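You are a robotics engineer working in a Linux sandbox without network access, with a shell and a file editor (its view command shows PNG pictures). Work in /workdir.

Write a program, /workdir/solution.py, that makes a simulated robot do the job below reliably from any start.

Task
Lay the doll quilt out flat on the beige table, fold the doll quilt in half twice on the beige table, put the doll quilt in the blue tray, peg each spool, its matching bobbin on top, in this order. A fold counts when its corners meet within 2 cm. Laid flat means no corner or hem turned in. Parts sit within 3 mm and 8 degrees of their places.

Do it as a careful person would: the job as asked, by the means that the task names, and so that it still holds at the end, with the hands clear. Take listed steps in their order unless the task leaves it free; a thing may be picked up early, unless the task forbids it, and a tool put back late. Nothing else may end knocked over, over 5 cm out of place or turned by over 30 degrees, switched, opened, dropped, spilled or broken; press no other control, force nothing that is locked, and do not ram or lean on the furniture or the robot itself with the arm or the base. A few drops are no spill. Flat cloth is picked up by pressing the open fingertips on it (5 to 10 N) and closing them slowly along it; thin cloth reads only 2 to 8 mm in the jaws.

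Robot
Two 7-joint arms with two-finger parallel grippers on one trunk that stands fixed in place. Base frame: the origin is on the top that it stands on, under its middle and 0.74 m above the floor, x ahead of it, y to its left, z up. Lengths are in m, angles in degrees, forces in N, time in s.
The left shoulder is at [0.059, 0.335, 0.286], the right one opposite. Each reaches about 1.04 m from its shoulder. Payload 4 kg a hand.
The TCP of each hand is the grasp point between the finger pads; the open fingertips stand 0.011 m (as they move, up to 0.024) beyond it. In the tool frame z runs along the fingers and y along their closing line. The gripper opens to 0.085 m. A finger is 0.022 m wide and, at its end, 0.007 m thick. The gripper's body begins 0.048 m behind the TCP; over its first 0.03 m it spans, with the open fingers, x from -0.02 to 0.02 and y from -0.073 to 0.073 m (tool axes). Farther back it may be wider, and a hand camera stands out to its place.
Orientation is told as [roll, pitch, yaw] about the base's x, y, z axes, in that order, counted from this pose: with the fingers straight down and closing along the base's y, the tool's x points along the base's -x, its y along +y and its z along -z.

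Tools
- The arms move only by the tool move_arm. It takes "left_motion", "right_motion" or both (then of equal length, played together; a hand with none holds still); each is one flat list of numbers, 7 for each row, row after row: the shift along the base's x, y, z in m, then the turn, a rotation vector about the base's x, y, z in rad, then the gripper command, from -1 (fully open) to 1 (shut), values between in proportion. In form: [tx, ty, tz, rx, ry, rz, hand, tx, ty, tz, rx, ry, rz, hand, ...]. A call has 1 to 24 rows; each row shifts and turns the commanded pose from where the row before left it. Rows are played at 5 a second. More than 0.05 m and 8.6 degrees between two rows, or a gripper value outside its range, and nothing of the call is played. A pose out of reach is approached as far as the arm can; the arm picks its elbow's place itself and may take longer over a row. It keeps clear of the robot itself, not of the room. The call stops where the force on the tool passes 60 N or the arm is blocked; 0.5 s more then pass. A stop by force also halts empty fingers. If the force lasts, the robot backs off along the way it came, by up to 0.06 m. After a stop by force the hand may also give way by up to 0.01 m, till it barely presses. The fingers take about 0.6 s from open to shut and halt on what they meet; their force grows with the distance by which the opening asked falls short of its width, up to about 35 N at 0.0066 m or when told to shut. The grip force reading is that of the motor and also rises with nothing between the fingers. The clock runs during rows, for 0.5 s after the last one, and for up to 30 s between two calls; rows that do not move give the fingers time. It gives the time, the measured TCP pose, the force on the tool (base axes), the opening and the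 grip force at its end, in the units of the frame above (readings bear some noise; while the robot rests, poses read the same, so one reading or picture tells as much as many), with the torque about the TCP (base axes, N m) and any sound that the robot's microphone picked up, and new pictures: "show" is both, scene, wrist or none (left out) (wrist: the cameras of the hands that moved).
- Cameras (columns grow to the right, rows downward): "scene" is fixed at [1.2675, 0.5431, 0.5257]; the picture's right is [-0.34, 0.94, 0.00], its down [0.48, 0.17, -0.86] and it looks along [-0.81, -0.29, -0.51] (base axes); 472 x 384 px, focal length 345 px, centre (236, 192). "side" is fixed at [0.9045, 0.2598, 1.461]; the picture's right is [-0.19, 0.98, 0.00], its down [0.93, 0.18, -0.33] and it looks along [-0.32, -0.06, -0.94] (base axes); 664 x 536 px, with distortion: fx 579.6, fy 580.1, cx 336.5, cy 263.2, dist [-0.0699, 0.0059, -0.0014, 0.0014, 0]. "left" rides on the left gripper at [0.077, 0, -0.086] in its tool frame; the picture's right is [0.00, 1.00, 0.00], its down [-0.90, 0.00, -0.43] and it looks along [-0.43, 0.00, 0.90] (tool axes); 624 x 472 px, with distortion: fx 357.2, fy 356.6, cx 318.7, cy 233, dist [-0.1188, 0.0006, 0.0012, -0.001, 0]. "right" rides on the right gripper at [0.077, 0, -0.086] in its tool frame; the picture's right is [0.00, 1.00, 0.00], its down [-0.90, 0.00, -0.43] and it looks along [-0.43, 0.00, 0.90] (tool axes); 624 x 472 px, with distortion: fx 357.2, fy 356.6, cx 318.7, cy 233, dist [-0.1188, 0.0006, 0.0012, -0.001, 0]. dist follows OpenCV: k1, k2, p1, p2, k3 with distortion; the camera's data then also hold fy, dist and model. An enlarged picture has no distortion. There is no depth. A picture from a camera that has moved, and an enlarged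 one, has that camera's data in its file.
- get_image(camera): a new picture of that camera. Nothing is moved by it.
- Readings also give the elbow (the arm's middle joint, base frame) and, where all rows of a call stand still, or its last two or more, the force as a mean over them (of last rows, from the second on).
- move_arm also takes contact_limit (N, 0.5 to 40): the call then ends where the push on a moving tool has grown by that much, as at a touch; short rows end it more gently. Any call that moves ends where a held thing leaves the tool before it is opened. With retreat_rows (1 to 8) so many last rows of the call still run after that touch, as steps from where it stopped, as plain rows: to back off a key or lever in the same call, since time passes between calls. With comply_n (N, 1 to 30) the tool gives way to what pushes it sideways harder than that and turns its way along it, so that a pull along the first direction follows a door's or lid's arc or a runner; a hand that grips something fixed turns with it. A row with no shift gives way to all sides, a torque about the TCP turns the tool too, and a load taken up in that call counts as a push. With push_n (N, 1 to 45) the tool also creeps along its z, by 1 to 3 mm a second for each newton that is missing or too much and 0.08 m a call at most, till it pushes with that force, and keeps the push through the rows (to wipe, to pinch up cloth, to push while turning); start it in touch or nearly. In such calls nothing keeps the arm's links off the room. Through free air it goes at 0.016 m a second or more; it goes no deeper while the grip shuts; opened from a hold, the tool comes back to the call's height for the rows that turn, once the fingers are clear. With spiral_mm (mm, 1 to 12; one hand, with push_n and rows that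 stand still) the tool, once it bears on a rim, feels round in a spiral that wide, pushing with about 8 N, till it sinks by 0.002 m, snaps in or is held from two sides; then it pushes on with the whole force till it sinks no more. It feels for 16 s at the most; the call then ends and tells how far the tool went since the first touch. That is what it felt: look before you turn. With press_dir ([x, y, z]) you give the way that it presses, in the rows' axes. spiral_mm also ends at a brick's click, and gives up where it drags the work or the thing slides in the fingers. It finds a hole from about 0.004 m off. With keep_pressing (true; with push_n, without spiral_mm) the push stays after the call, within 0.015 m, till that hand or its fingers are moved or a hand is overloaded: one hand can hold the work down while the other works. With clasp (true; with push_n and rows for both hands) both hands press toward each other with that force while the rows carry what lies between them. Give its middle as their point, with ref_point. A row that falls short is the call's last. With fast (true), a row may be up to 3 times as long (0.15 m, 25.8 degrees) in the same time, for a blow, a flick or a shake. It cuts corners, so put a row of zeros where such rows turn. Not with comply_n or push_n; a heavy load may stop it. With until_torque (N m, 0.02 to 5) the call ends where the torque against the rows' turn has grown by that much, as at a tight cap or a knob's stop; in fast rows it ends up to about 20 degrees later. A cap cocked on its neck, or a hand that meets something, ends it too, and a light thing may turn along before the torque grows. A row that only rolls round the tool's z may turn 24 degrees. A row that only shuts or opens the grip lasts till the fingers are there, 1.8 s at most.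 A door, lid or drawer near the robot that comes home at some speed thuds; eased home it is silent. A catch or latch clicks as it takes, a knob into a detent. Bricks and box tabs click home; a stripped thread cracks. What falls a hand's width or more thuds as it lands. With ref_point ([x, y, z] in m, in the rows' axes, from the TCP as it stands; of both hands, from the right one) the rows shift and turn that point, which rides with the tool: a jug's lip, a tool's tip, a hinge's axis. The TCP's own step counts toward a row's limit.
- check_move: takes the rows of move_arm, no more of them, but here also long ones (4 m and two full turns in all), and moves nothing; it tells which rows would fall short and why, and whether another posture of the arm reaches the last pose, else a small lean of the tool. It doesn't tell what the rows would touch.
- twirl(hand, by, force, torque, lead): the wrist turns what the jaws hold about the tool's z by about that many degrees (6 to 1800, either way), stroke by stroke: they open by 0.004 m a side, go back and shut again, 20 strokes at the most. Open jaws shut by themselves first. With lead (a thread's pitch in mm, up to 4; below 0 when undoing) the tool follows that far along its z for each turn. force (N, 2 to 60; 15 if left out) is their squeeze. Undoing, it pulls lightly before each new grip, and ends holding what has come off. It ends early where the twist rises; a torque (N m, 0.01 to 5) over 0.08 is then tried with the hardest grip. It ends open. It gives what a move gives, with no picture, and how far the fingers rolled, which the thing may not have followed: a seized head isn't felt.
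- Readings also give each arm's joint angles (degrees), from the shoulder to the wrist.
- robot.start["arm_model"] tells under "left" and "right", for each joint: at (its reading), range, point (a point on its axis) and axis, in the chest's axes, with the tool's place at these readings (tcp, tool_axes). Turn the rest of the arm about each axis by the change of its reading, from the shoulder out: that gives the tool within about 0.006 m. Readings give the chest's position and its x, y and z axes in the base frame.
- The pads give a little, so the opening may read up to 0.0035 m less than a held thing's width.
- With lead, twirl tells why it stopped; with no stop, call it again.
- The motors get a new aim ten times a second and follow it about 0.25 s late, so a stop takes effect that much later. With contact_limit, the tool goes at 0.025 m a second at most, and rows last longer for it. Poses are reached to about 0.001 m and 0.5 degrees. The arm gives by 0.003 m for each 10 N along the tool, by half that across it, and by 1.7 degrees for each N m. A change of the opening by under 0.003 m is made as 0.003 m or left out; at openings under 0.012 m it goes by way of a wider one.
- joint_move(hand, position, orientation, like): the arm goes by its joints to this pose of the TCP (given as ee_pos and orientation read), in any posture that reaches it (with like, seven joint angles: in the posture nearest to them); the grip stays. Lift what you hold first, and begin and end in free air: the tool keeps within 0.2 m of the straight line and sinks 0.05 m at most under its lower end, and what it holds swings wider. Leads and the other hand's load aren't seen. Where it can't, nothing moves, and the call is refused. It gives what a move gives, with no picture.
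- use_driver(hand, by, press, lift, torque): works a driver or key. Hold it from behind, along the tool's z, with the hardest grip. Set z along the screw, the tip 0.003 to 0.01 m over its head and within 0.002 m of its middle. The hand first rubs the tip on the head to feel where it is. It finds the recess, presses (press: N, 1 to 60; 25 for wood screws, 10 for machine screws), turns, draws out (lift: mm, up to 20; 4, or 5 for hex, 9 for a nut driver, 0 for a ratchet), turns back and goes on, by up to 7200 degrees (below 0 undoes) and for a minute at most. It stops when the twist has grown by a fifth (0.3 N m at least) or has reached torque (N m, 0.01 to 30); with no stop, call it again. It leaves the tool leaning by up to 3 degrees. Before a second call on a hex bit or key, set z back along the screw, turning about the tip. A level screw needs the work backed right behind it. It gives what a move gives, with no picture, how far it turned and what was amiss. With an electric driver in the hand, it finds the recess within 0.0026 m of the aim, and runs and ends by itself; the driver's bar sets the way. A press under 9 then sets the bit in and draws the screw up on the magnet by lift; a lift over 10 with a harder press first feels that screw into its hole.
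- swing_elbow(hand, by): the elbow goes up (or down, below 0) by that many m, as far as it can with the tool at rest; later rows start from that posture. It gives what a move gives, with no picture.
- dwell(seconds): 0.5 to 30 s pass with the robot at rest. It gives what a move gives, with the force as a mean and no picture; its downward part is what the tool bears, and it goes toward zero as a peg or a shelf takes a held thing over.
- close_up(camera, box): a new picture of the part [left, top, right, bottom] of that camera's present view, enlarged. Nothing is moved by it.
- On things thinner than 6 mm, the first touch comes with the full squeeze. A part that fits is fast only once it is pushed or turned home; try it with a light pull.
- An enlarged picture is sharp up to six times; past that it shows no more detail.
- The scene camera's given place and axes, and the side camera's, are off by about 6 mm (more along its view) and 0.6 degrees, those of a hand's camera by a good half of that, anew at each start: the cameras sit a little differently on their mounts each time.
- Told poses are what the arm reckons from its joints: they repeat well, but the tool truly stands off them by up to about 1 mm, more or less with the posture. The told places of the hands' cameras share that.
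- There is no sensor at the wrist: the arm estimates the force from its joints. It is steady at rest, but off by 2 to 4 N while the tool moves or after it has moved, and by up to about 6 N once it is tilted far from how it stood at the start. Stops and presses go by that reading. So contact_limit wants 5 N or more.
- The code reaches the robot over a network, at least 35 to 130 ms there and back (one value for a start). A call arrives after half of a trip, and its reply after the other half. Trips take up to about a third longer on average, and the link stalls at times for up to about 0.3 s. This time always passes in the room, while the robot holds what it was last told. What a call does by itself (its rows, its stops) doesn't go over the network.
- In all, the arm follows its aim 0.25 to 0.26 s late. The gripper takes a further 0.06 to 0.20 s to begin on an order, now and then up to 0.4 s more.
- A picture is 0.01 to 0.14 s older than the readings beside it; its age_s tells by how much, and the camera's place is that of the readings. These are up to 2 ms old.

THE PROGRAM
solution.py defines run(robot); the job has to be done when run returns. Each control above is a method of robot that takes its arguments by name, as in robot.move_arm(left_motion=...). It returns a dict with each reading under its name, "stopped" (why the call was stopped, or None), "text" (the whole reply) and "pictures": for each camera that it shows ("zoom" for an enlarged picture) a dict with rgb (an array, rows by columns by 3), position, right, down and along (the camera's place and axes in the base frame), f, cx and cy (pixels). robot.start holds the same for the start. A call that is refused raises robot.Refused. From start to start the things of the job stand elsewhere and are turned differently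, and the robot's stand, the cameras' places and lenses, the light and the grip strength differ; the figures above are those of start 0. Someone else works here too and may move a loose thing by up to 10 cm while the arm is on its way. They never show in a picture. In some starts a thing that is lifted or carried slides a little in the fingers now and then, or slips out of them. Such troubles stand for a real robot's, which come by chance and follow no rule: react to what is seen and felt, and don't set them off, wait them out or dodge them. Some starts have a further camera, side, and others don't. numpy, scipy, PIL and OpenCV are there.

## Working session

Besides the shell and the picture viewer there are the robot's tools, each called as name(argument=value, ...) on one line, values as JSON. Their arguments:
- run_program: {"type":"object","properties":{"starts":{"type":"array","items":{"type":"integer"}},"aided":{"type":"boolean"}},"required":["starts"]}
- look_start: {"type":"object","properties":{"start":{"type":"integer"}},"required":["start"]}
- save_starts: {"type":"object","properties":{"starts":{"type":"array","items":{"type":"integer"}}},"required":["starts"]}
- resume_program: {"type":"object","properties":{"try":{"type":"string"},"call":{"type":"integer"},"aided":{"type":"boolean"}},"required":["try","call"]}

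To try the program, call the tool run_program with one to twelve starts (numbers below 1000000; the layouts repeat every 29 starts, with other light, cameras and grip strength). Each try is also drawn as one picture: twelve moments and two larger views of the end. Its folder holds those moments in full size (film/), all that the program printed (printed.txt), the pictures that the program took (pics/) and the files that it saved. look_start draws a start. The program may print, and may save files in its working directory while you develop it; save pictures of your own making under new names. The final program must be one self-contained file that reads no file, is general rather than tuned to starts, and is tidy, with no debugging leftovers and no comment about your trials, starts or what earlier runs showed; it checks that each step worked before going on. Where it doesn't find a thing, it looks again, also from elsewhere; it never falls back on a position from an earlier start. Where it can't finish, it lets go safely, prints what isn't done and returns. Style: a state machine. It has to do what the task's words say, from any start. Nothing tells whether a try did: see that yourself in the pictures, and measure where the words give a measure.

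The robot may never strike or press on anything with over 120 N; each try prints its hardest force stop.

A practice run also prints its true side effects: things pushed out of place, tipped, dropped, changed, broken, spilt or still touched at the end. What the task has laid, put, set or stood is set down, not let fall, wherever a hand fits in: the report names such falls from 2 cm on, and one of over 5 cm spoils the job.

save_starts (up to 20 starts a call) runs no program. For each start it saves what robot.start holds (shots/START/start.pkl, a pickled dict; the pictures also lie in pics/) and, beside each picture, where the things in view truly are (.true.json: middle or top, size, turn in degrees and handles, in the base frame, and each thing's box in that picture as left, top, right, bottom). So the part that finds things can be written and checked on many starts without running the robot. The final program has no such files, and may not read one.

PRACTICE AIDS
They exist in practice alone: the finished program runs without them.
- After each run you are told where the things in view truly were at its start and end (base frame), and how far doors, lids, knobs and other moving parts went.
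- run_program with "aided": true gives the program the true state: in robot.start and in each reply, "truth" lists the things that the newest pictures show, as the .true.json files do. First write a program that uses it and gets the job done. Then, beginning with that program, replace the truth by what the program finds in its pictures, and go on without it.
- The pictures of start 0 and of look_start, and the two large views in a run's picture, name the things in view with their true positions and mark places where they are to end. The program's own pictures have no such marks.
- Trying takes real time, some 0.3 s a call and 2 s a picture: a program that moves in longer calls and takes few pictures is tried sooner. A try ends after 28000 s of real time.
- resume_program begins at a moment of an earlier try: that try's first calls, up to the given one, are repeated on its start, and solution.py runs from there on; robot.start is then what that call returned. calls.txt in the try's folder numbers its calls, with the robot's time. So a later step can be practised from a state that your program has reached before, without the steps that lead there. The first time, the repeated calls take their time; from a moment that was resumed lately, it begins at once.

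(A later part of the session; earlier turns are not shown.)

```bash
cd /workdir && for s in 30 31 32 33 37 39 40; do echo "--- $s"; sed -n '/== FOLD_ONCE/,/== PEG/p' runs/070_start$s/log.txt | grep -E "quilt area|carried|released|shut|swung|out |slid" | sed -E 's/gaps \[[^]]*\]//; s/ open [01]\.[0-9]* top [0-9.]*//; s/quilt area .* hem [0-9.]*/LOOK/; s/^ *[0-9.]+ +//' | cut -c1-150; done
```

```text
--- 30
carried  R [228.0, -415.0] 30 Q [(373, -438, 4), (330, -116, 1), (381, -105, 1), (376, -436, 4)] pair 53 all 332
released  R [228.0, -429.0] 199 Q [(373, -438, 4), (330, -116, 1), (383, -107, 3), (376, -436, 4)] pair 54 all 331
LOOK Q [(373, -438, 4), (330, -116, 1), (383, -107, 3), (376, -436, 4)] pair 54 all 331
slid  R [301.0, -422.0] 12 Q [(373, -494, -13), (346, -169, 1), (387, -169, 2), (378, -495, -10)] pair 41 all 328
shut  R [305.0, -491.0] 29 Q [(366, -499, 0), (346, -169, 1), (387, -170, 2), (368, -498, 2)] pair 42 all 330
swung  R [307.0, -176.0] 35 Q [(368, -175, 15), (348, -168, 1), (388, -168, 1), (369, -165, 10)] pair 25 all 40
out  R [307.0, -146.0] 114 Q [(368, -175, 7), (347, -168, 1), (388, -168, 1), (369, -165, 3)] pair 23 all 41
LOOK Q [(368, -175, 7), (347, -168, 1), (388, -168, 1), (369, -165, 3)] pair 23 all 41
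slid  R [302.0, -421.0] 14 Q [(368, -346, 11), (351, -337, 1), (388, -337, 1), (370, -334, 5)] pair 22 all 37
shut  R [303.0, -491.0] 29 Q [(371, -349, 7), (351, -337, 1), (388, -337, 1), (371, -334, 4)] pair 25 all 37
swung  R [303.0, -347.0] 247 Q [(367, -317, 94), (345, -373, 80), (359, -355, 51), (338, -344, 47)] pair 61 all 62
swung  R [302.0, -448.0] 30 Q [(363, -299, 11), (337, -311, 1), (354, -265, 4), (336, -264, 1)] pair 30 all 49
out  R [302.0, -479.0] 111 Q [(363, -298, 11), (337, -311, 1), (355, -264, 4), (336, -264, 1)] pair 31 all 50
LOOK Q [(363, -298, 11), (337, -311, 1), (355, -264, 4), (336, -264, 1)] pair 31 all 50
slid  R [297.0, -421.0] 14 Q [(370, -350, 14), (341, -359, 1), (359, -314, 3), (338, -315, 2)] pair 33 all 49
shut  R [305.0, -491.0] 30 Q [(375, -350, 10), (342, -362, 1), (361, -314, 5), (342, -315, 1)] pair 36 all 52
swung  R [305.0, -347.0] 246 Q [(380, -343, 96), (346, -388, 95), (370, -346, 55), (351, -349, 55)] pair 57 all 63
swung  R [-111.0, -268.0] 235 Q [(-128, -197, 88), (-94, -237, 81), (-122, -206, 48), (-124, -226, 49)] pair 53 all 53
swung  R [99.0, -303.0] 57 Q [(-5, -203, 14), (18, -233, 5), (-46, -207, 7), (-49, -224, 5)] pair 38 all 69
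out  R [125.0, -309.0] 132 Q [(-6, -202, 14), (18, -233, 5), (-46, -207, 7), (-49, -225, 5)] pair 39 all 69
LOOK Q [(-6, -202, 14), (18, -233, 5), (-46, -207, 7), (-49, -225, 5)] pair 39 all 69
--- 31
carried  R [261.0, -417.0] 29 Q [(409, -433, 1), (410, -430, 1), (412, -98, 1), (408, -97, 1)] pair 4 all 336
released  R [260.0, -428.0] 200 Q [(409, -433, 1), (410, -430, 1), (412, -98, 1), (408, -97, 1)] pair 4 all 336
LOOK Q [(409, -433, 1), (410, -430, 1), (412, -98, 1), (408, -97, 1)] pair 4 all 336
slid  R [331.0, -421.0] 12 Q [(409, -486, -13), (410, -489, -3), (413, -158, 1), (409, -158, 1)] pair 11 all 332
shut  R [335.0, -491.0] 30 Q [(407, -494, 8), (407, -488, 6), (413, -158, 1), (409, -158, 1)] pair 7 all 337
swung  R [335.0, -166.0] 35 Q [(406, -174, 23), (409, -174, 15), (413, -158, 1), (410, -157, 1)] pair 8 all 28
out  R [336.0, -135.0] 114 Q [(405, -169, 13), (409, -173, 6), (414, -158, 2), (410, -157, 1)] pair 9 all 18
LOOK Q [(405, -169, 13), (409, -173, 6), (414, -158, 2), (410, -157, 1)] pair 9 all 18
slid  R [329.0, -421.0] 13 Q [(405, -340, 13), (409, -342, 6), (414, -327, 2), (410, -327, 1)] pair 8 all 19
shut  R [329.0, -491.0] 29 Q [(407, -340, 12), (409, -343, 6), (413, -328, 2), (409, -328, 1)] pair 7 all 17
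swung  R [328.0, -348.0] 247 Q [(386, -328, 75), (390, -351, 68), (385, -376, 65), (387, -380, 69)] pair 25 all 53
swung  R [329.0, -447.0] 30 Q [(389, -288, 32), (397, -285, 20), (360, -312, 1), (361, -322, 1)] pair 15 all 55
out  R [329.0, -479.0] 109 Q [(390, -288, 32), (396, -284, 20), (360, -312, 1), (361, -322, 1)] pair 14 all 55
LOOK Q [(390, -288, 32), (396, -284, 20), (360, -312, 1), (361, -322, 1)] pair 14 all 55
slid  R [331.0, -421.0] 14 Q [(396, -334, 34), (399, -328, 25), (367, -347, 1), (367, -361, 1)] pair 14 all 52
shut  R [333.0, -491.0] 30 Q [(394, -334, 35), (398, -329, 25), (368, -348, 1), (367, -363, 1)] pair 15 all 52
swung  R [332.0, -347.0] 246 Q [(402, -335, 75), (398, -344, 65), (372, -368, 67), (384, -378, 79)] pair 20 all 47
swung  R [-67.0, -227.0] 236 Q [(-67, -159, 68), (-69, -167, 56), (-66, -199, 53), (-49, -199, 64)] pair 20 all 44
swung  R [126.0, -312.0] 56 Q [(20, -187, 15), (12, -186, 9), (8, -207, 5), (3, -238, 5)] pair 31 all 55
out  R [151.0, -323.0] 132 Q [(19, -187, 15), (12, -186, 9), (8, -207, 5), (3, -238, 5)] pair 31 all 54
LOOK Q [(19, -187, 15), (12, -186, 9), (8, -207, 5), (3, -238, 5)] pair 31 all 54
--- 32
carried  R [263.0, -415.0] 30 Q [(407, -100, 1), (412, -108, 17), (414, -436, 6), (410, -433, 1)] pair 18 all 335
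released  R [263.0, -428.0] 200 Q [(407, -100, 1), (413, -107, 17), (414, -436, 6), (410, -433, 1)] pair 18 all 335
LOOK Q [(407, -100, 1), (413, -107, 17), (414, -436, 6), (410, -433, 1)] pair 18 all 335
slid  R [335.0, -422.0] 12 Q [(411, -161, 1), (417, -168, 17), (416, -495, -6), (411, -490, -9)] pair 19 all 335
shut  R [338.0, -492.0] 28 Q [(411, -161, 1), (417, -168, 17), (412, -490, 15), (407, -493, 6)] pair 19 all 332
swung  R [341.0, -169.0] 36 Q [(411, -161, 1), (418, -163, 13), (417, -170, 11), (412, -174, 13)] pair 14 all 18
out  R [341.0, -138.0] 115 Q [(411, -161, 1), (419, -162, 7), (417, -168, 6), (413, -174, 7)] pair 10 all 15
LOOK Q [(411, -161, 1), (419, -162, 7), (417, -168, 6), (413, -174, 7)] pair 10 all 15
slid  R [338.0, -423.0] 13 Q [(411, -330, 1), (419, -332, 7), (417, -338, 7), (413, -344, 7)] pair 10 all 15
shut  R [336.0, -491.0] 29 Q [(412, -333, 1), (420, -334, 5), (418, -340, 6), (414, -344, 7)] pair 9 all 13
swung  R [337.0, -347.0] 247 Q [(404, -378, 76), (403, -356, 71), (402, -351, 71), (387, -337, 74)] pair 22 all 44
swung  R [337.0, -448.0] 31 Q [(394, -316, 1), (402, -301, 4), (406, -286, 1), (392, -284, 12)] pair 18 all 34
out  R [336.0, -479.0] 111 Q [(394, -316, 1), (402, -301, 2), (407, -285, 1), (392, -284, 12)] pair 18 all 34
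LOOK Q [(394, -316, 1), (402, -301, 2), (407, -285, 1), (392, -284, 12)] pair 18 all 34
slid  R [339.0, -422.0] 13 Q [(396, -365, 1), (407, -354, 4), (407, -343, 1), (395, -343, 14)] pair 17 all 25
shut  R [342.0, -490.0] 29 Q [(395, -366, 1), (406, -354, 5), (405, -342, 1), (393, -342, 13)] pair 17 all 26
swung  R [343.0, -347.0] 247 Q [(396, -373, 90), (409, -365, 87), (409, -364, 83), (400, -351, 87)] pair 17 all 23
swung  R [-42.0, -291.0] 235 Q [(-38, -252, 77), (-45, -236, 75), (-46, -237, 73), (-61, -246, 80)] pair 19 all 24
swung  R [171.0, -287.0] 56 Q [(43, -217, 5), (32, -216, 6), (32, -216, 7), (35, -228, 10)] pair 13 all 14
out  R [198.0, -287.0] 132 Q [(42, -216, 5), (32, -216, 6), (31, -215, 7), (35, -226, 10)] pair 12 all 13
LOOK Q [(42, -216, 5), (32, -216, 6), (31, -215, 7), (35, -226, 10)] pair 12 all 13
--- 33
carried  R [229.0, -417.0] 30 Q [(377, -100, 2), (376, -427, 13), (377, -432, 4), (379, -98, 1)] pair 10 all 334
released  R [229.0, -428.0] 201 Q [(377, -100, 2), (378, -427, 13), (377, -432, 4), (379, -98, 1)] pair 10 all 334
LOOK Q [(377, -100, 2), (378, -427, 13), (377, -432, 4), (379, -98, 1)] pair 10 all 334
slid  R [300.0, -422.0] 12 Q [(378, -164, 2), (378, -493, 2), (378, -494, -10), (380, -162, 1)] pair 12 all 332
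shut  R [303.0, -491.0] 29 Q [(378, -164, 2), (375, -489, 14), (376, -495, 7), (380, -162, 1)] pair 9 all 333
swung  R [302.0, -168.0] 35 Q [(378, -164, 3), (324, -211, 2), (337, -182, 3), (380, -162, 1)] pair 32 all 74
out  R [303.0, -137.0] 114 Q [(378, -164, 2), (325, -211, 2), (339, -180, 3), (380, -162, 1)] pair 34 all 74
LOOK Q [(378, -164, 2), (325, -211, 2), (339, -180, 3), (380, -162, 1)] pair 34 all 74
slid  R [303.0, -422.0] 14 Q [(380, -336, 2), (328, -383, 2), (365, -348, 6), (383, -333, 1)] pair 51 all 74
shut  R [304.0, -492.0] 30 Q [(381, -336, 2), (327, -383, 2), (364, -343, 5), (383, -333, 1)] pair 54 all 74
swung  R [303.0, -348.0] 246 Q [(364, -375, 73), (334, -354, 98), (356, -340, 82), (359, -389, 76)] pair 30 all 49
swung  R [304.0, -447.0] 32 Q [(351, -293, 9), (360, -305, 10), (375, -292, 14), (327, -313, 1)] pair 32 all 54
out  R [303.0, -479.0] 110 Q [(351, -293, 9), (360, -305, 10), (375, -292, 14), (327, -313, 1)] pair 32 all 54
LOOK Q [(351, -293, 9), (360, -305, 10), (375, -292, 14), (327, -313, 1)] pair 32 all 54
slid  R [303.0, -421.0] 14 Q [(352, -335, 7), (364, -346, 9), (380, -337, 14), (328, -352, 1)] pair 30 all 56
shut  R [303.0, -491.0] 29 Q [(352, -335, 7), (364, -346, 9), (379, -337, 14), (328, -354, 1)] pair 31 all 55
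swung  R [302.0, -348.0] 245 Q [(336, -368, 70), (355, -362, 77), (361, -348, 75), (327, -387, 78)] pair 23 all 52
swung  R [-86.0, -262.0] 237 Q [(-106, -242, 63), (-103, -223, 69), (-117, -214, 70), (-91, -257, 67)] pair 22 all 52
swung  R [124.0, -275.0] 56 Q [(-20, -245, 6), (-11, -194, 5), (-13, -192, 5), (-4, -243, 5)] pair 16 all 53
out  R [152.0, -276.0] 131 Q [(-20, -245, 6), (-11, -194, 5), (-13, -192, 5), (-4, -243, 5)] pair 16 all 53
LOOK Q [(-20, -245, 6), (-11, -194, 5), (-13, -192, 5), (-4, -243, 5)] pair 16 all 53
--- 37
carried  R [237.0, -417.0] 28 Q [(390, -100, 7), (384, -433, 5), (387, -435, 3), (384, -105, 1)] pair 10 all 335
released  R [237.0, -429.0] 200 Q [(390, -100, 7), (385, -433, 5), (387, -435, 3), (384, -105, 1)] pair 10 all 335
LOOK Q [(390, -100, 7), (385, -433, 5), (387, -435, 3), (384, -105, 1)] pair 10 all 335
slid  R [307.0, -420.0] 12 Q [(392, -160, 7), (385, -492, 0), (387, -491, -9), (386, -164, 1)] pair 9 all 332
shut  R [310.0, -492.0] 29 Q [(392, -160, 7), (384, -490, 14), (384, -493, 14), (386, -164, 1)] pair 9 all 333
swung  R [311.0, -162.0] 36 Q [(390, -160, 10), (353, -183, 4), (385, -168, 32), (385, -165, 1)] pair 45 all 46
out  R [311.0, -133.0] 114 Q [(391, -159, 7), (358, -178, 4), (388, -168, 17), (386, -164, 1)] pair 35 all 38
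LOOK Q [(391, -159, 7), (358, -178, 4), (388, -168, 17), (386, -164, 1)] pair 35 all 38
slid  R [309.0, -422.0] 13 Q [(392, -332, 9), (359, -351, 5), (388, -344, 26), (387, -337, 1)] pair 37 all 39
shut  R [308.0, -491.0] 28 Q [(392, -332, 5), (359, -351, 4), (390, -342, 15), (387, -337, 1)] pair 34 all 37
swung  R [308.0, -348.0] 248 Q [(387, -337, 72), (373, -339, 77), (382, -325, 83), (375, -355, 77)] pair 22 all 31
swung  R [308.0, -448.0] 30 Q [(383, -293, 1), (378, -287, 1), (389, -294, 5), (347, -305, 1)] pair 37 all 43
out  R [308.0, -479.0] 110 Q [(382, -293, 1), (378, -286, 1), (390, -293, 5), (347, -305, 1)] pair 37 all 44
LOOK Q [(382, -293, 1), (378, -286, 1), (390, -293, 5), (347, -305, 1)] pair 37 all 44
slid  R [307.0, -421.0] 13 Q [(385, -339, 1), (380, -335, 1), (393, -342, 6), (350, -351, 1)] pair 37 all 44
shut  R [309.0, -492.0] 29 Q [(385, -339, 1), (382, -334, 1), (393, -341, 6), (351, -351, 1)] pair 36 all 44
swung  R [309.0, -349.0] 247 Q [(383, -356, 75), (373, -354, 73), (383, -337, 81), (356, -369, 80)] pair 30 all 41
swung  R [-77.0, -254.0] 236 Q [(-88, -201, 62), (-95, -206, 63), (-97, -199, 71), (-87, -227, 67)] pair 27 all 30
swung  R [134.0, -271.0] 57 Q [(-9, -185, 5), (-7, -184, 5), (1, -178, 8), (-6, -200, 5)] pair 16 all 23
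out  R [162.0, -272.0] 132 Q [(-9, -185, 5), (-7, -184, 5), (1, -178, 8), (-6, -200, 5)] pair 16 all 23
LOOK Q [(-9, -185, 5), (-7, -184, 5), (1, -178, 8), (-6, -200, 5)] pair 16 all 23
--- 39
carried  R [227.0, -416.0] 31 Q [(379, -433, 1), (375, -100, 1), (371, -91, 1), (359, -422, 1)] pair 23 all 342
released  R [228.0, -427.0] 199 Q [(378, -432, 1), (374, -101, 1), (371, -92, 1), (359, -422, 1)] pair 22 all 340
LOOK Q [(378, -432, 1), (374, -101, 1), (371, -92, 1), (359, -422, 1)] pair 22 all 340
slid  R [298.0, -423.0] 13 Q [(376, -495, -13), (375, -168, 1), (373, -159, 1), (356, -489, -8)] pair 21 all 336
shut  R [300.0, -492.0] 29 Q [(368, -501, 2), (375, -168, 1), (373, -159, 1), (353, -493, -4)] pair 19 all 342
swung  R [303.0, -165.0] 34 Q [(374, -155, 16), (378, -167, 1), (373, -158, 1), (296, -233, 4)] pair 107 all 111
out  R [303.0, -136.0] 114 Q [(378, -153, 3), (379, -167, 1), (373, -158, 1), (296, -235, 5)] pair 109 all 116
LOOK Q [(378, -153, 3), (379, -167, 1), (373, -158, 1), (296, -235, 5)] pair 109 all 116
slid  R [297.0, -421.0] 14 Q [(375, -330, 2), (378, -344, 1), (371, -335, 2), (293, -413, 4)] pair 110 all 117
shut  R [296.0, -492.0] 30 Q [(375, -332, 2), (378, -345, 1), (371, -336, 2), (293, -414, 5)] pair 111 all 117
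swung  R [296.0, -348.0] 246 Q [(368, -335, 72), (363, -358, 80), (362, -358, 73), (355, -325, 83)] pair 20 all 35
swung  R [297.0, -448.0] 30 Q [(373, -287, 8), (366, -298, 1), (356, -292, 4), (369, -296, 11)] pair 12 all 19
out  R [296.0, -478.0] 110 Q [(373, -287, 8), (366, -298, 1), (356, -292, 4), (368, -295, 11)] pair 12 all 19
LOOK Q [(373, -287, 8), (366, -298, 1), (356, -292, 4), (368, -295, 11)] pair 12 all 19
slid  R [296.0, -422.0] 13 Q [(373, -328, 11), (366, -339, 1), (356, -333, 6), (369, -337, 12)] pair 12 all 19
shut  R [295.0, -492.0] 30 Q [(374, -329, 9), (367, -340, 1), (356, -334, 5), (370, -339, 11)] pair 13 all 20
swung  R [295.0, -347.0] 247 Q [(366, -325, 70), (362, -352, 72), (362, -351, 69), (352, -313, 79)] pair 21 all 41
swung  R [-100.0, -238.0] 235 Q [(-115, -169, 58), (-107, -183, 61), (-109, -182, 57), (-129, -175, 71)] pair 20 all 26
swung  R [110.0, -256.0] 56 Q [(-34, -168, 7), (-28, -169, 5), (-30, -202, 5), (-28, -179, 9)] pair 23 all 33
out  R [138.0, -259.0] 132 Q [(-34, -168, 7), (-28, -169, 5), (-30, -202, 5), (-28, -177, 9)] pair 25 all 33
LOOK Q [(-34, -168, 7), (-28, -169, 5), (-30, -202, 5), (-28, -177, 9)] pair 25 all 33
--- 40
carried  R [281.0, -416.0] 30 Q [(430, -437, 14), (424, -114, 24), (429, -103, 1), (411, -428, 1)] pair 26 all 334
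released  R [282.0, -428.0] 200 Q [(431, -436, 14), (424, -113, 24), (429, -103, 1), (411, -428, 1)] pair 25 all 333
LOOK Q [(431, -436, 14), (424, -113, 24), (429, -103, 1), (411, -428, 1)] pair 25 all 333
slid  R [350.0, -422.0] 12 Q [(430, -496, -5), (422, -175, 24), (427, -164, 1), (419, -490, -11)] pair 26 all 332
shut  R [351.0, -491.0] 29 Q [(426, -497, 5), (422, -175, 24), (427, -164, 1), (416, -494, -1)] pair 26 all 333
swung  R [358.0, -169.0] 36 Q [(435, -170, 13), (431, -166, 16), (426, -163, 1), (359, -224, 22)] pair 94 all 94
out  R [357.0, -138.0] 114 Q [(436, -170, 8), (433, -164, 10), (427, -164, 1), (354, -235, 3)] pair 102 all 106
LOOK Q [(436, -170, 8), (433, -164, 10), (427, -164, 1), (354, -235, 3)] pair 102 all 106
slid  R [350.0, -422.0] 14 Q [(433, -341, 10), (429, -334, 11), (424, -334, 1), (351, -407, 5)] pair 102 all 106
shut  R [349.0, -491.0] 29 Q [(433, -339, 5), (431, -333, 7), (424, -334, 1), (351, -405, 6)] pair 102 all 107
swung  R [349.0, -347.0] 245 Q [(416, -359, 69), (412, -359, 70), (414, -371, 77), (407, -320, 82)] pair 42 all 51
swung  R [349.0, -448.0] 32 Q [(427, -293, 1), (406, -308, 4), (406, -324, 1), (421, -303, 6)] pair 16 all 38
out  R [349.0, -478.0] 110 Q [(427, -291, 1), (406, -308, 4), (406, -324, 1), (421, -301, 6)] pair 16 all 39
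LOOK Q [(427, -291, 1), (406, -308, 4), (406, -324, 1), (421, -301, 6)] pair 16 all 39
slid  R [345.0, -422.0] 14 Q [(431, -334, 2), (407, -351, 3), (404, -366, 1), (426, -344, 7)] pair 15 all 42
shut  R [346.0, -492.0] 30 Q [(433, -337, 1), (407, -354, 2), (404, -366, 1), (427, -348, 6)] pair 14 all 41
swung  R [346.0, -348.0] 246 Q [(422, -354, 72), (412, -355, 83), (413, -366, 84), (412, -324, 85)] pair 35 all 42
swung  R [-49.0, -304.0] 236 Q [(-89, -250, 63), (-88, -260, 74), (-74, -258, 70), (-114, -258, 83)] pair 33 all 42
swung  R [150.0, -230.0] 56 Q [(-15, -203, 5), (2, -217, 9), (2, -228, 5), (-5, -209, 17)] pair 17 all 31
out  R [176.0, -221.0] 132 Q [(-16, -203, 5), (2, -217, 9), (2, -228, 5), (-6, -209, 17)] pair 17 all 31
LOOK Q [(-16, -203, 5), (2, -217, 9), (2, -228, 5), (-6, -209, 17)] pair 17 all 31
```

```bash
cd /workdir && cat dev/fm.py; python3 dev/fm.py 070 200 FOLD_ONCE FOLD_TWICE SQUARE_UP STOW CHECK_TRAY
```

```text
import sys,glob,re,cv2,numpy as np
sys.path.insert(0,'/workdir/dev'); from mont import mont
# fm.py run size : plans after fold 2 and in the tray
run,size=sys.argv[1],int(sys.argv[2]); ims=[];lab=[]
for d in sorted(glob.glob('/workdir/runs/%s_start*'%run)):
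    st=None
    for l in open(d+'/log.txt'):
        m=re.search(r'== (\S+)',l); st=m.group(1) if m else st
        m=re.search(r'pic v(\d+)',l)
        if m: n=m.group(1)
        m=re.search(r'quilt area.*all (\d+)',l)
        if m and st in sys.argv[3:]:
            ims.append(cv2.imread(d+'/q%s.jpg'%n)[130:-130,130:-130]); lab.append('%s %s %s'%(d.split('start')[1],st[:2],m.group(1)))
cv2.imwrite('/tmp/m.png',mont(ims,6,size,size,lab))
```

```bash
cd /workdir && sed -i 's/mont(ims,6,size,size,lab)/mont(ims,5,size,size,lab)/; s/\[130:-130,130:-130\]/[(slice(20,-20) if st in("FOLD_ONCE","FOLD_TWICE") else slice(130,-130),)*2]/' dev/fm.py && python3 dev/fm.py 070 330 FOLD_TWICE SQUARE_UP STOW CHECK_TRAY && python3 - <<'EOF'
import cv2
m=cv2.imread('/tmp/m.png'); print(m.shape)
EOF
sed -i 's/mont(ims,5,size,size,lab)/mont(ims,8 if len(ims)>20 else 4,size,size,lab)/' dev/fm.py; python3 dev/fm.py 070 250 FOLD_TWICE SQUARE_UP STOW CHECK_TRAY
```

```text
(2640, 1650, 3)
```

View /tmp/m.png

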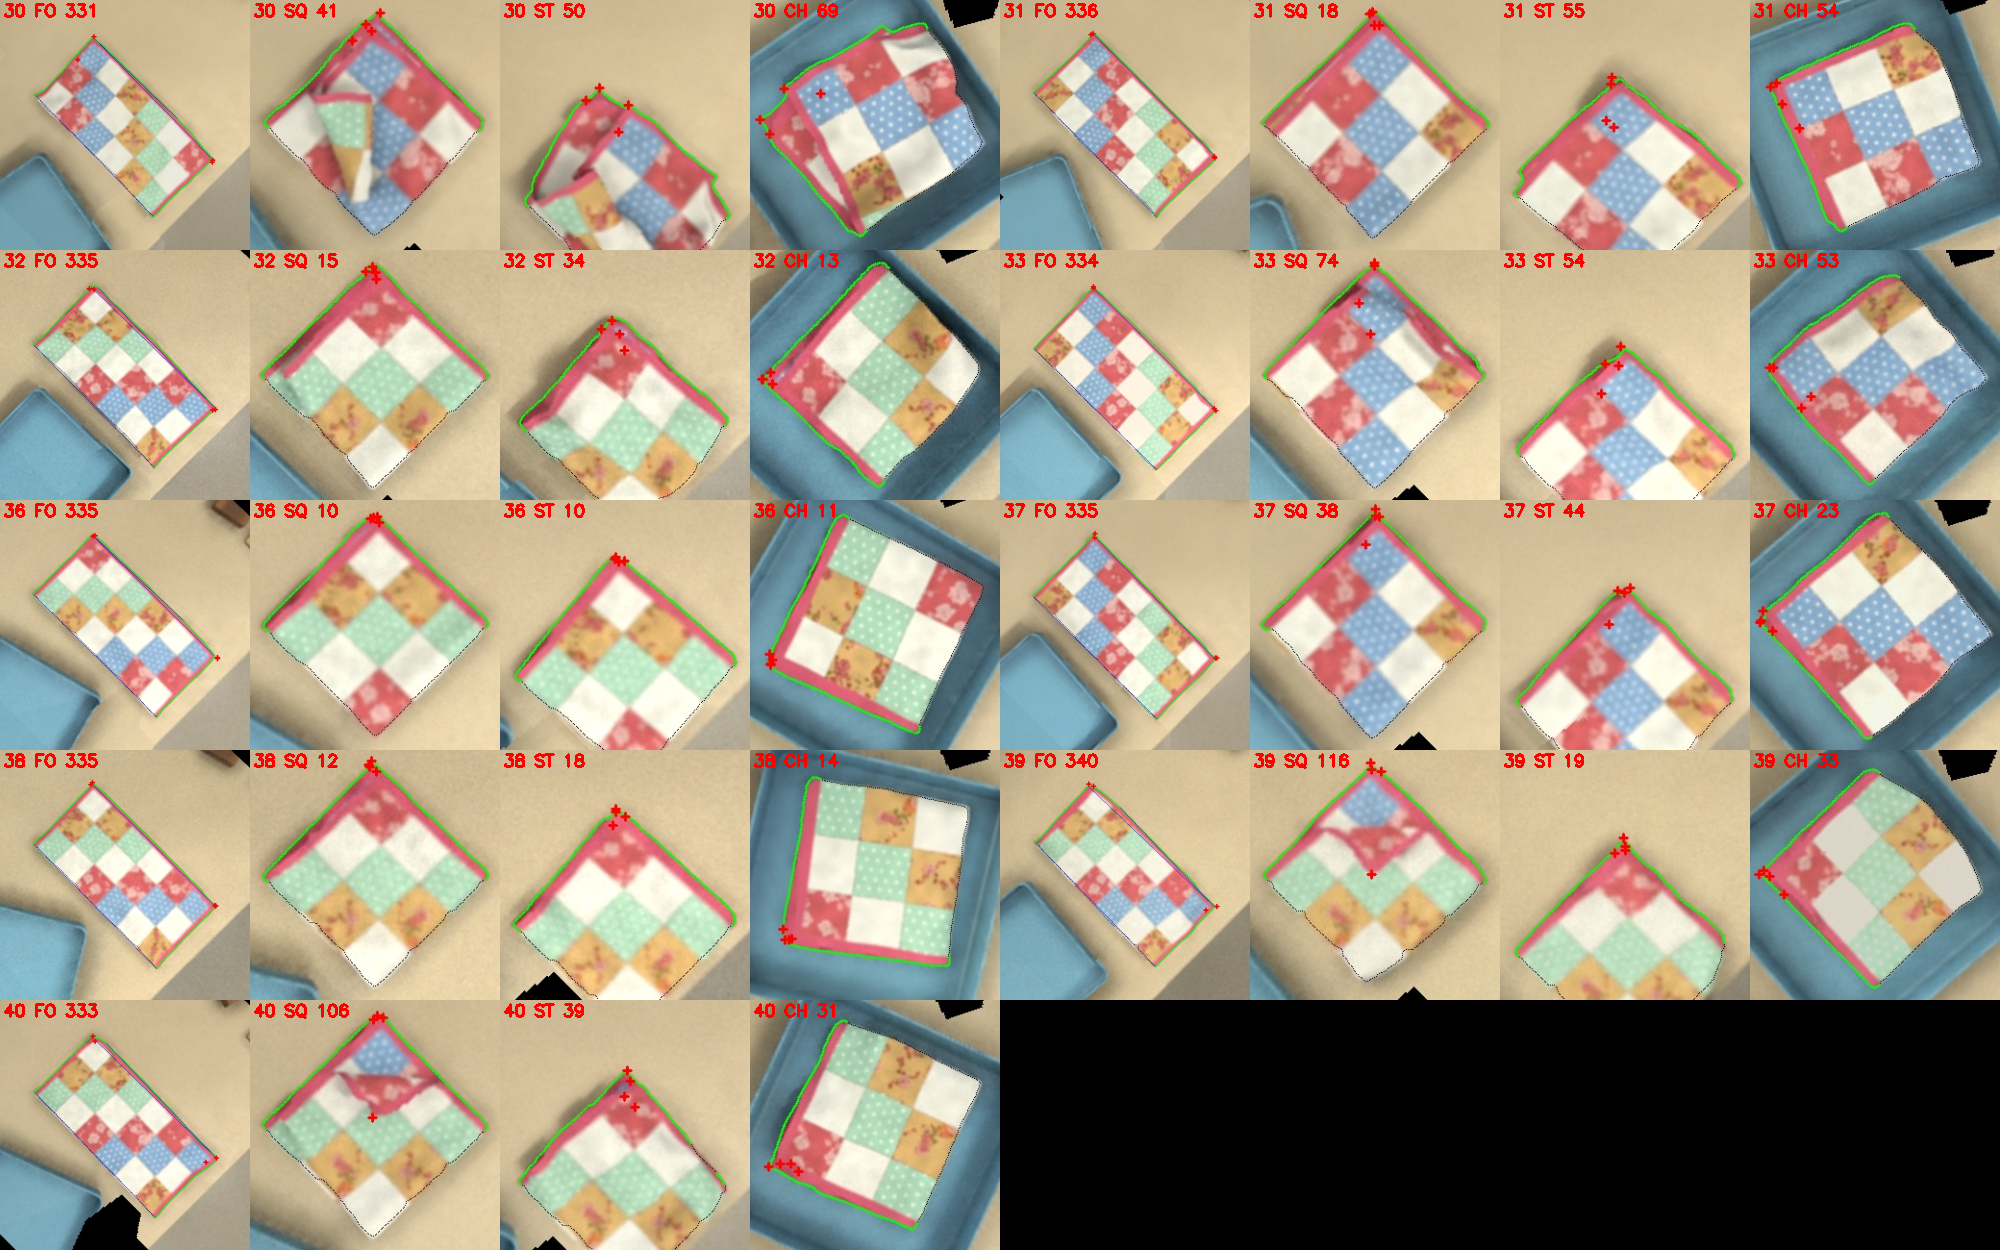

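```bash
cd /workdir && ls bak; sed -n '/def first_fold\|def fold_once/,$p' bak/src_063/f_cloth.py | head -120; for r in 053 054 055 056 057 058 059 060 061 062; do ls -d runs/${r}_* | tr '\n' ' '; done; echo; dev/fl.sh 053 | sed -E 's/.*FOLD_ONCE/FOLD_ONCE/' | cut -c1-200
```

```text
src0
src_023
src_029
src_048
src_049
src_050
src_053
src_063
src_068
    def first_fold_pinches(self, quilt):
        corners = quilt.corners
        left, right = corners[[0, 3]].mean(0), corners[[1, 2]].mean(0)
        return self.line_pinches((left + right) / 2, heading(left - right), norm(left - right) - 0.033, 0.05)

    def fold_once(self, quilt):
        """Lifts the flat quilt along its middle and lays the two halves down on each other."""
        pinches = self.first_fold_pinches(quilt)
        self.pinch(pinches, quilt)
        middle, direction, span = self.held_pair()
        centre, forward = self.area.centre, self.area.axes[1]
        self.carry([pair(middle, 0.05, direction, span), pair(middle - 0.04 * forward, 0.2, direction, span)]
                   + [pair(centre + d * forward, z, self.area.angle, span) for d, z in
                      ((-0.14, 0.20), (-0.11, 0.15), (0.0, 0.05), (0.04, 0.035))], step=0.03)
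        self.release(HANDS, 0.05)
        self.scene.quilt = None

    def lay_packet(self, goal, angle, path):
        """Lifts what both hands hold, swings it round to an angle and lays it down with the fingers trailing.

        The path's points are the distance ahead of the goal, the height, and the lean of the fingers.
        """
        middle, direction, span = self.held_pair()
        span += PAR.get('st', 0.004)
        forward = along(angle - 90)
        ahead, high, lean = path[0]
        turns = [(t, direction + t * (angle - direction)) for t in (1 / 3, 2 / 3)]
        self.carry([pair(middle, 0.05, direction, span), pair(middle, high, direction, span)]
                   + [pair(middle + t * (goal + ahead * forward - middle), high, turned, span, -t * lean * along(turned - 90)) for t, turned in turns]
                   + [pair(goal + ahead * forward, high, angle, span, -lean * forward)], step=0.04)
        self.carry([pair(goal + d * forward, z, angle, span, -lean * forward) for d, z, lean in path[1:]], step=0.03)
        self.release(HANDS, 0.035)
        self.scene.quilt = None

    def fold_twice(self, quilt):
        """Lifts the folded strip across its middle and lays the two halves down on each other."""
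        box = quilt.box
        direction = box.angle + 90 * (box.size[0] > box.size[1])
        middle = box.centre + PAR.get('o2', 0.003) * along(direction + 90) - PAR.get('l2', 0.003) * along(direction)
        pinches = self.line_pinches(middle, direction, PAR.get('span2', PACKET_SPAN), PAR.get('w2', FULL_GAP))
        if pinches is None:
            return False
        self.gather(pinches, quilt, PAR.get('push2', 25), lead=PAR.get('lead', 4))
        self.lay_packet(self.area.centre - 0.03 * U + 0.02 * V, PACKET_YAW,
                        ((-0.14, 0.21, 35), (-0.09, 0.15, 35), (0.0, 0.065, 35), (0.025, 0.04, 35), (0.04, 0.03, 35)))
        return True

    def stow(self, quilt):
        """Lifts the packet by its second fold and lays it into the tray, square with the walls."""
        box, tray = quilt.box, self.scene.tray
        turns = int(np.round((PACKET_YAW - box.angle) / 90))
        direction = box.angle + 90 * turns
        inward = along(direction + 90)
        width = PAR.get('w3', 0.07)
        edge = box.centre - inward * (np.roll(box.size, turns)[1] / 2 - width / 2 + PAR.get('d3', 0.01))
        edge = edge + along(direction) * quilt.middle_along(edge, along(direction))
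        pinches = self.line_pinches(edge, direction, PACKET_SPAN, width, width / 2 * inward)
        if pinches is None:
            return False
        self.gather(pinches, quilt, PAR.get('push3', 12))
        square = (tray.angle - TABLE_YAW + 45) % 90 - 45
        self.lay_packet(tray.centre, TABLE_YAW + 90 + np.clip(square, -25, 15),
                        PAR.get('path3', ((-0.07, 0.20, 35), (-0.07, 0.16, 35), (-0.05, 0.125, 30), (0.02, 0.06, 20), (0.035, 0.04, 20))))
        return True
runs/053_start0 runs/053_start1 runs/053_start13 runs/053_start18 runs/053_start2 runs/053_start23 runs/053_start3 runs/053_start4 runs/053_start5 runs/053_start6 runs/053_start7 runs/053_start9 runs/054_start23 runs/055_start23 runs/056_start23 runs/057_start23 runs/058_start23 runs/059_start23 runs/060_start23 runs/061_start23 runs/062_start23 
FOLD_ONCE@226 FOLD_TWICE@235 .49 [343x166 12] STOW@248 .25 [171x173 12] CHECK_TRAY@263 .24 [171x176 27] 583.7 END real 1620 calls 267
FOLD_ONCE@183 FOLD_TWICE@192 .49 [344x167 26] STOW@205 .24 [173x167 30] CHECK_TRAY@220 .23 [157x175 34] 492.9 END real 1512 calls 224
FOLD_ONCE@99 FOLD_TWICE@108 .49 [340x168 9] STOW@121 .25 [177x171 23] CHECK_TRAY@136 .25 [165x188 32] 289.2 END real 929 calls 140
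FOLD_ONCE@265 FOLD_TWICE@274 .48 [344x167 13] STOW@287 .22 [178x162 44] CHECK_TRAY@302 .23 [164x170 22] 630.4 END real 2016 calls 306
053_start2: SURVEY@0 CLEAR@7 .29 D .31 L(.261,0.02) .39 L(.278,0.0) .43 D .37 L(.335,0.0) .47 L(.291,1.0) <stopped in row 4 (right hand): the held thing left the tool;> .24 D .36 L(.285,0.43) .33 L(.2
FOLD_ONCE@79 FOLD_TWICE@88 .48 [336x169 4] STOW@101 .24 [183x172 33] CHECK_TRAY@116 .22 [167x182 39] 253.3 END real 836 calls 121
FOLD_ONCE@146 FOLD_TWICE@155 .50 [344x168 6] STOW@168 .25 [180x172 24] CHECK_TRAY@183 .23 [168x178 32] 366.4 END real 1138 calls 187
FOLD_ONCE@98 FOLD_TWICE@107 .49 [342x167 5] STOW@121 .24 [173x168 17] CHECK_TRAY@136 .22 [153x173 43] 309.2 END real 1007 calls 141
FOLD_ONCE@269 FOLD_TWICE@278 .49 [340x167 11] STOW@291 .24 [181x172 29] .24 D .42 D 687.3 END real 1987 calls 321
FOLD_ONCE@143 FOLD_TWICE@152 .49 [338x169 7] STOW@165 .24 [175x162 24] CHECK_TRAY@180 .21 [146x178 29] 405.0 END real 1325 calls 185
FOLD_ONCE@255 FOLD_TWICE@264 .48 [336x170 4] STOW@277 .25 [172x186 59] CHECK_TRAY@292 .24 [158x180 30] 706.9 END real 2132 calls 297
FOLD_ONCE@164 FOLD_TWICE@173 .48 [340x165 7] STOW@186 .27 [180x204 101] .27 D .29 D .36 L(.263,0.97) .50 L(.246,0.69) .74 S .90 S .96 S .96 L(.306,0.92) .82 S .97 S 676.1 END real 1969 calls 329
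```

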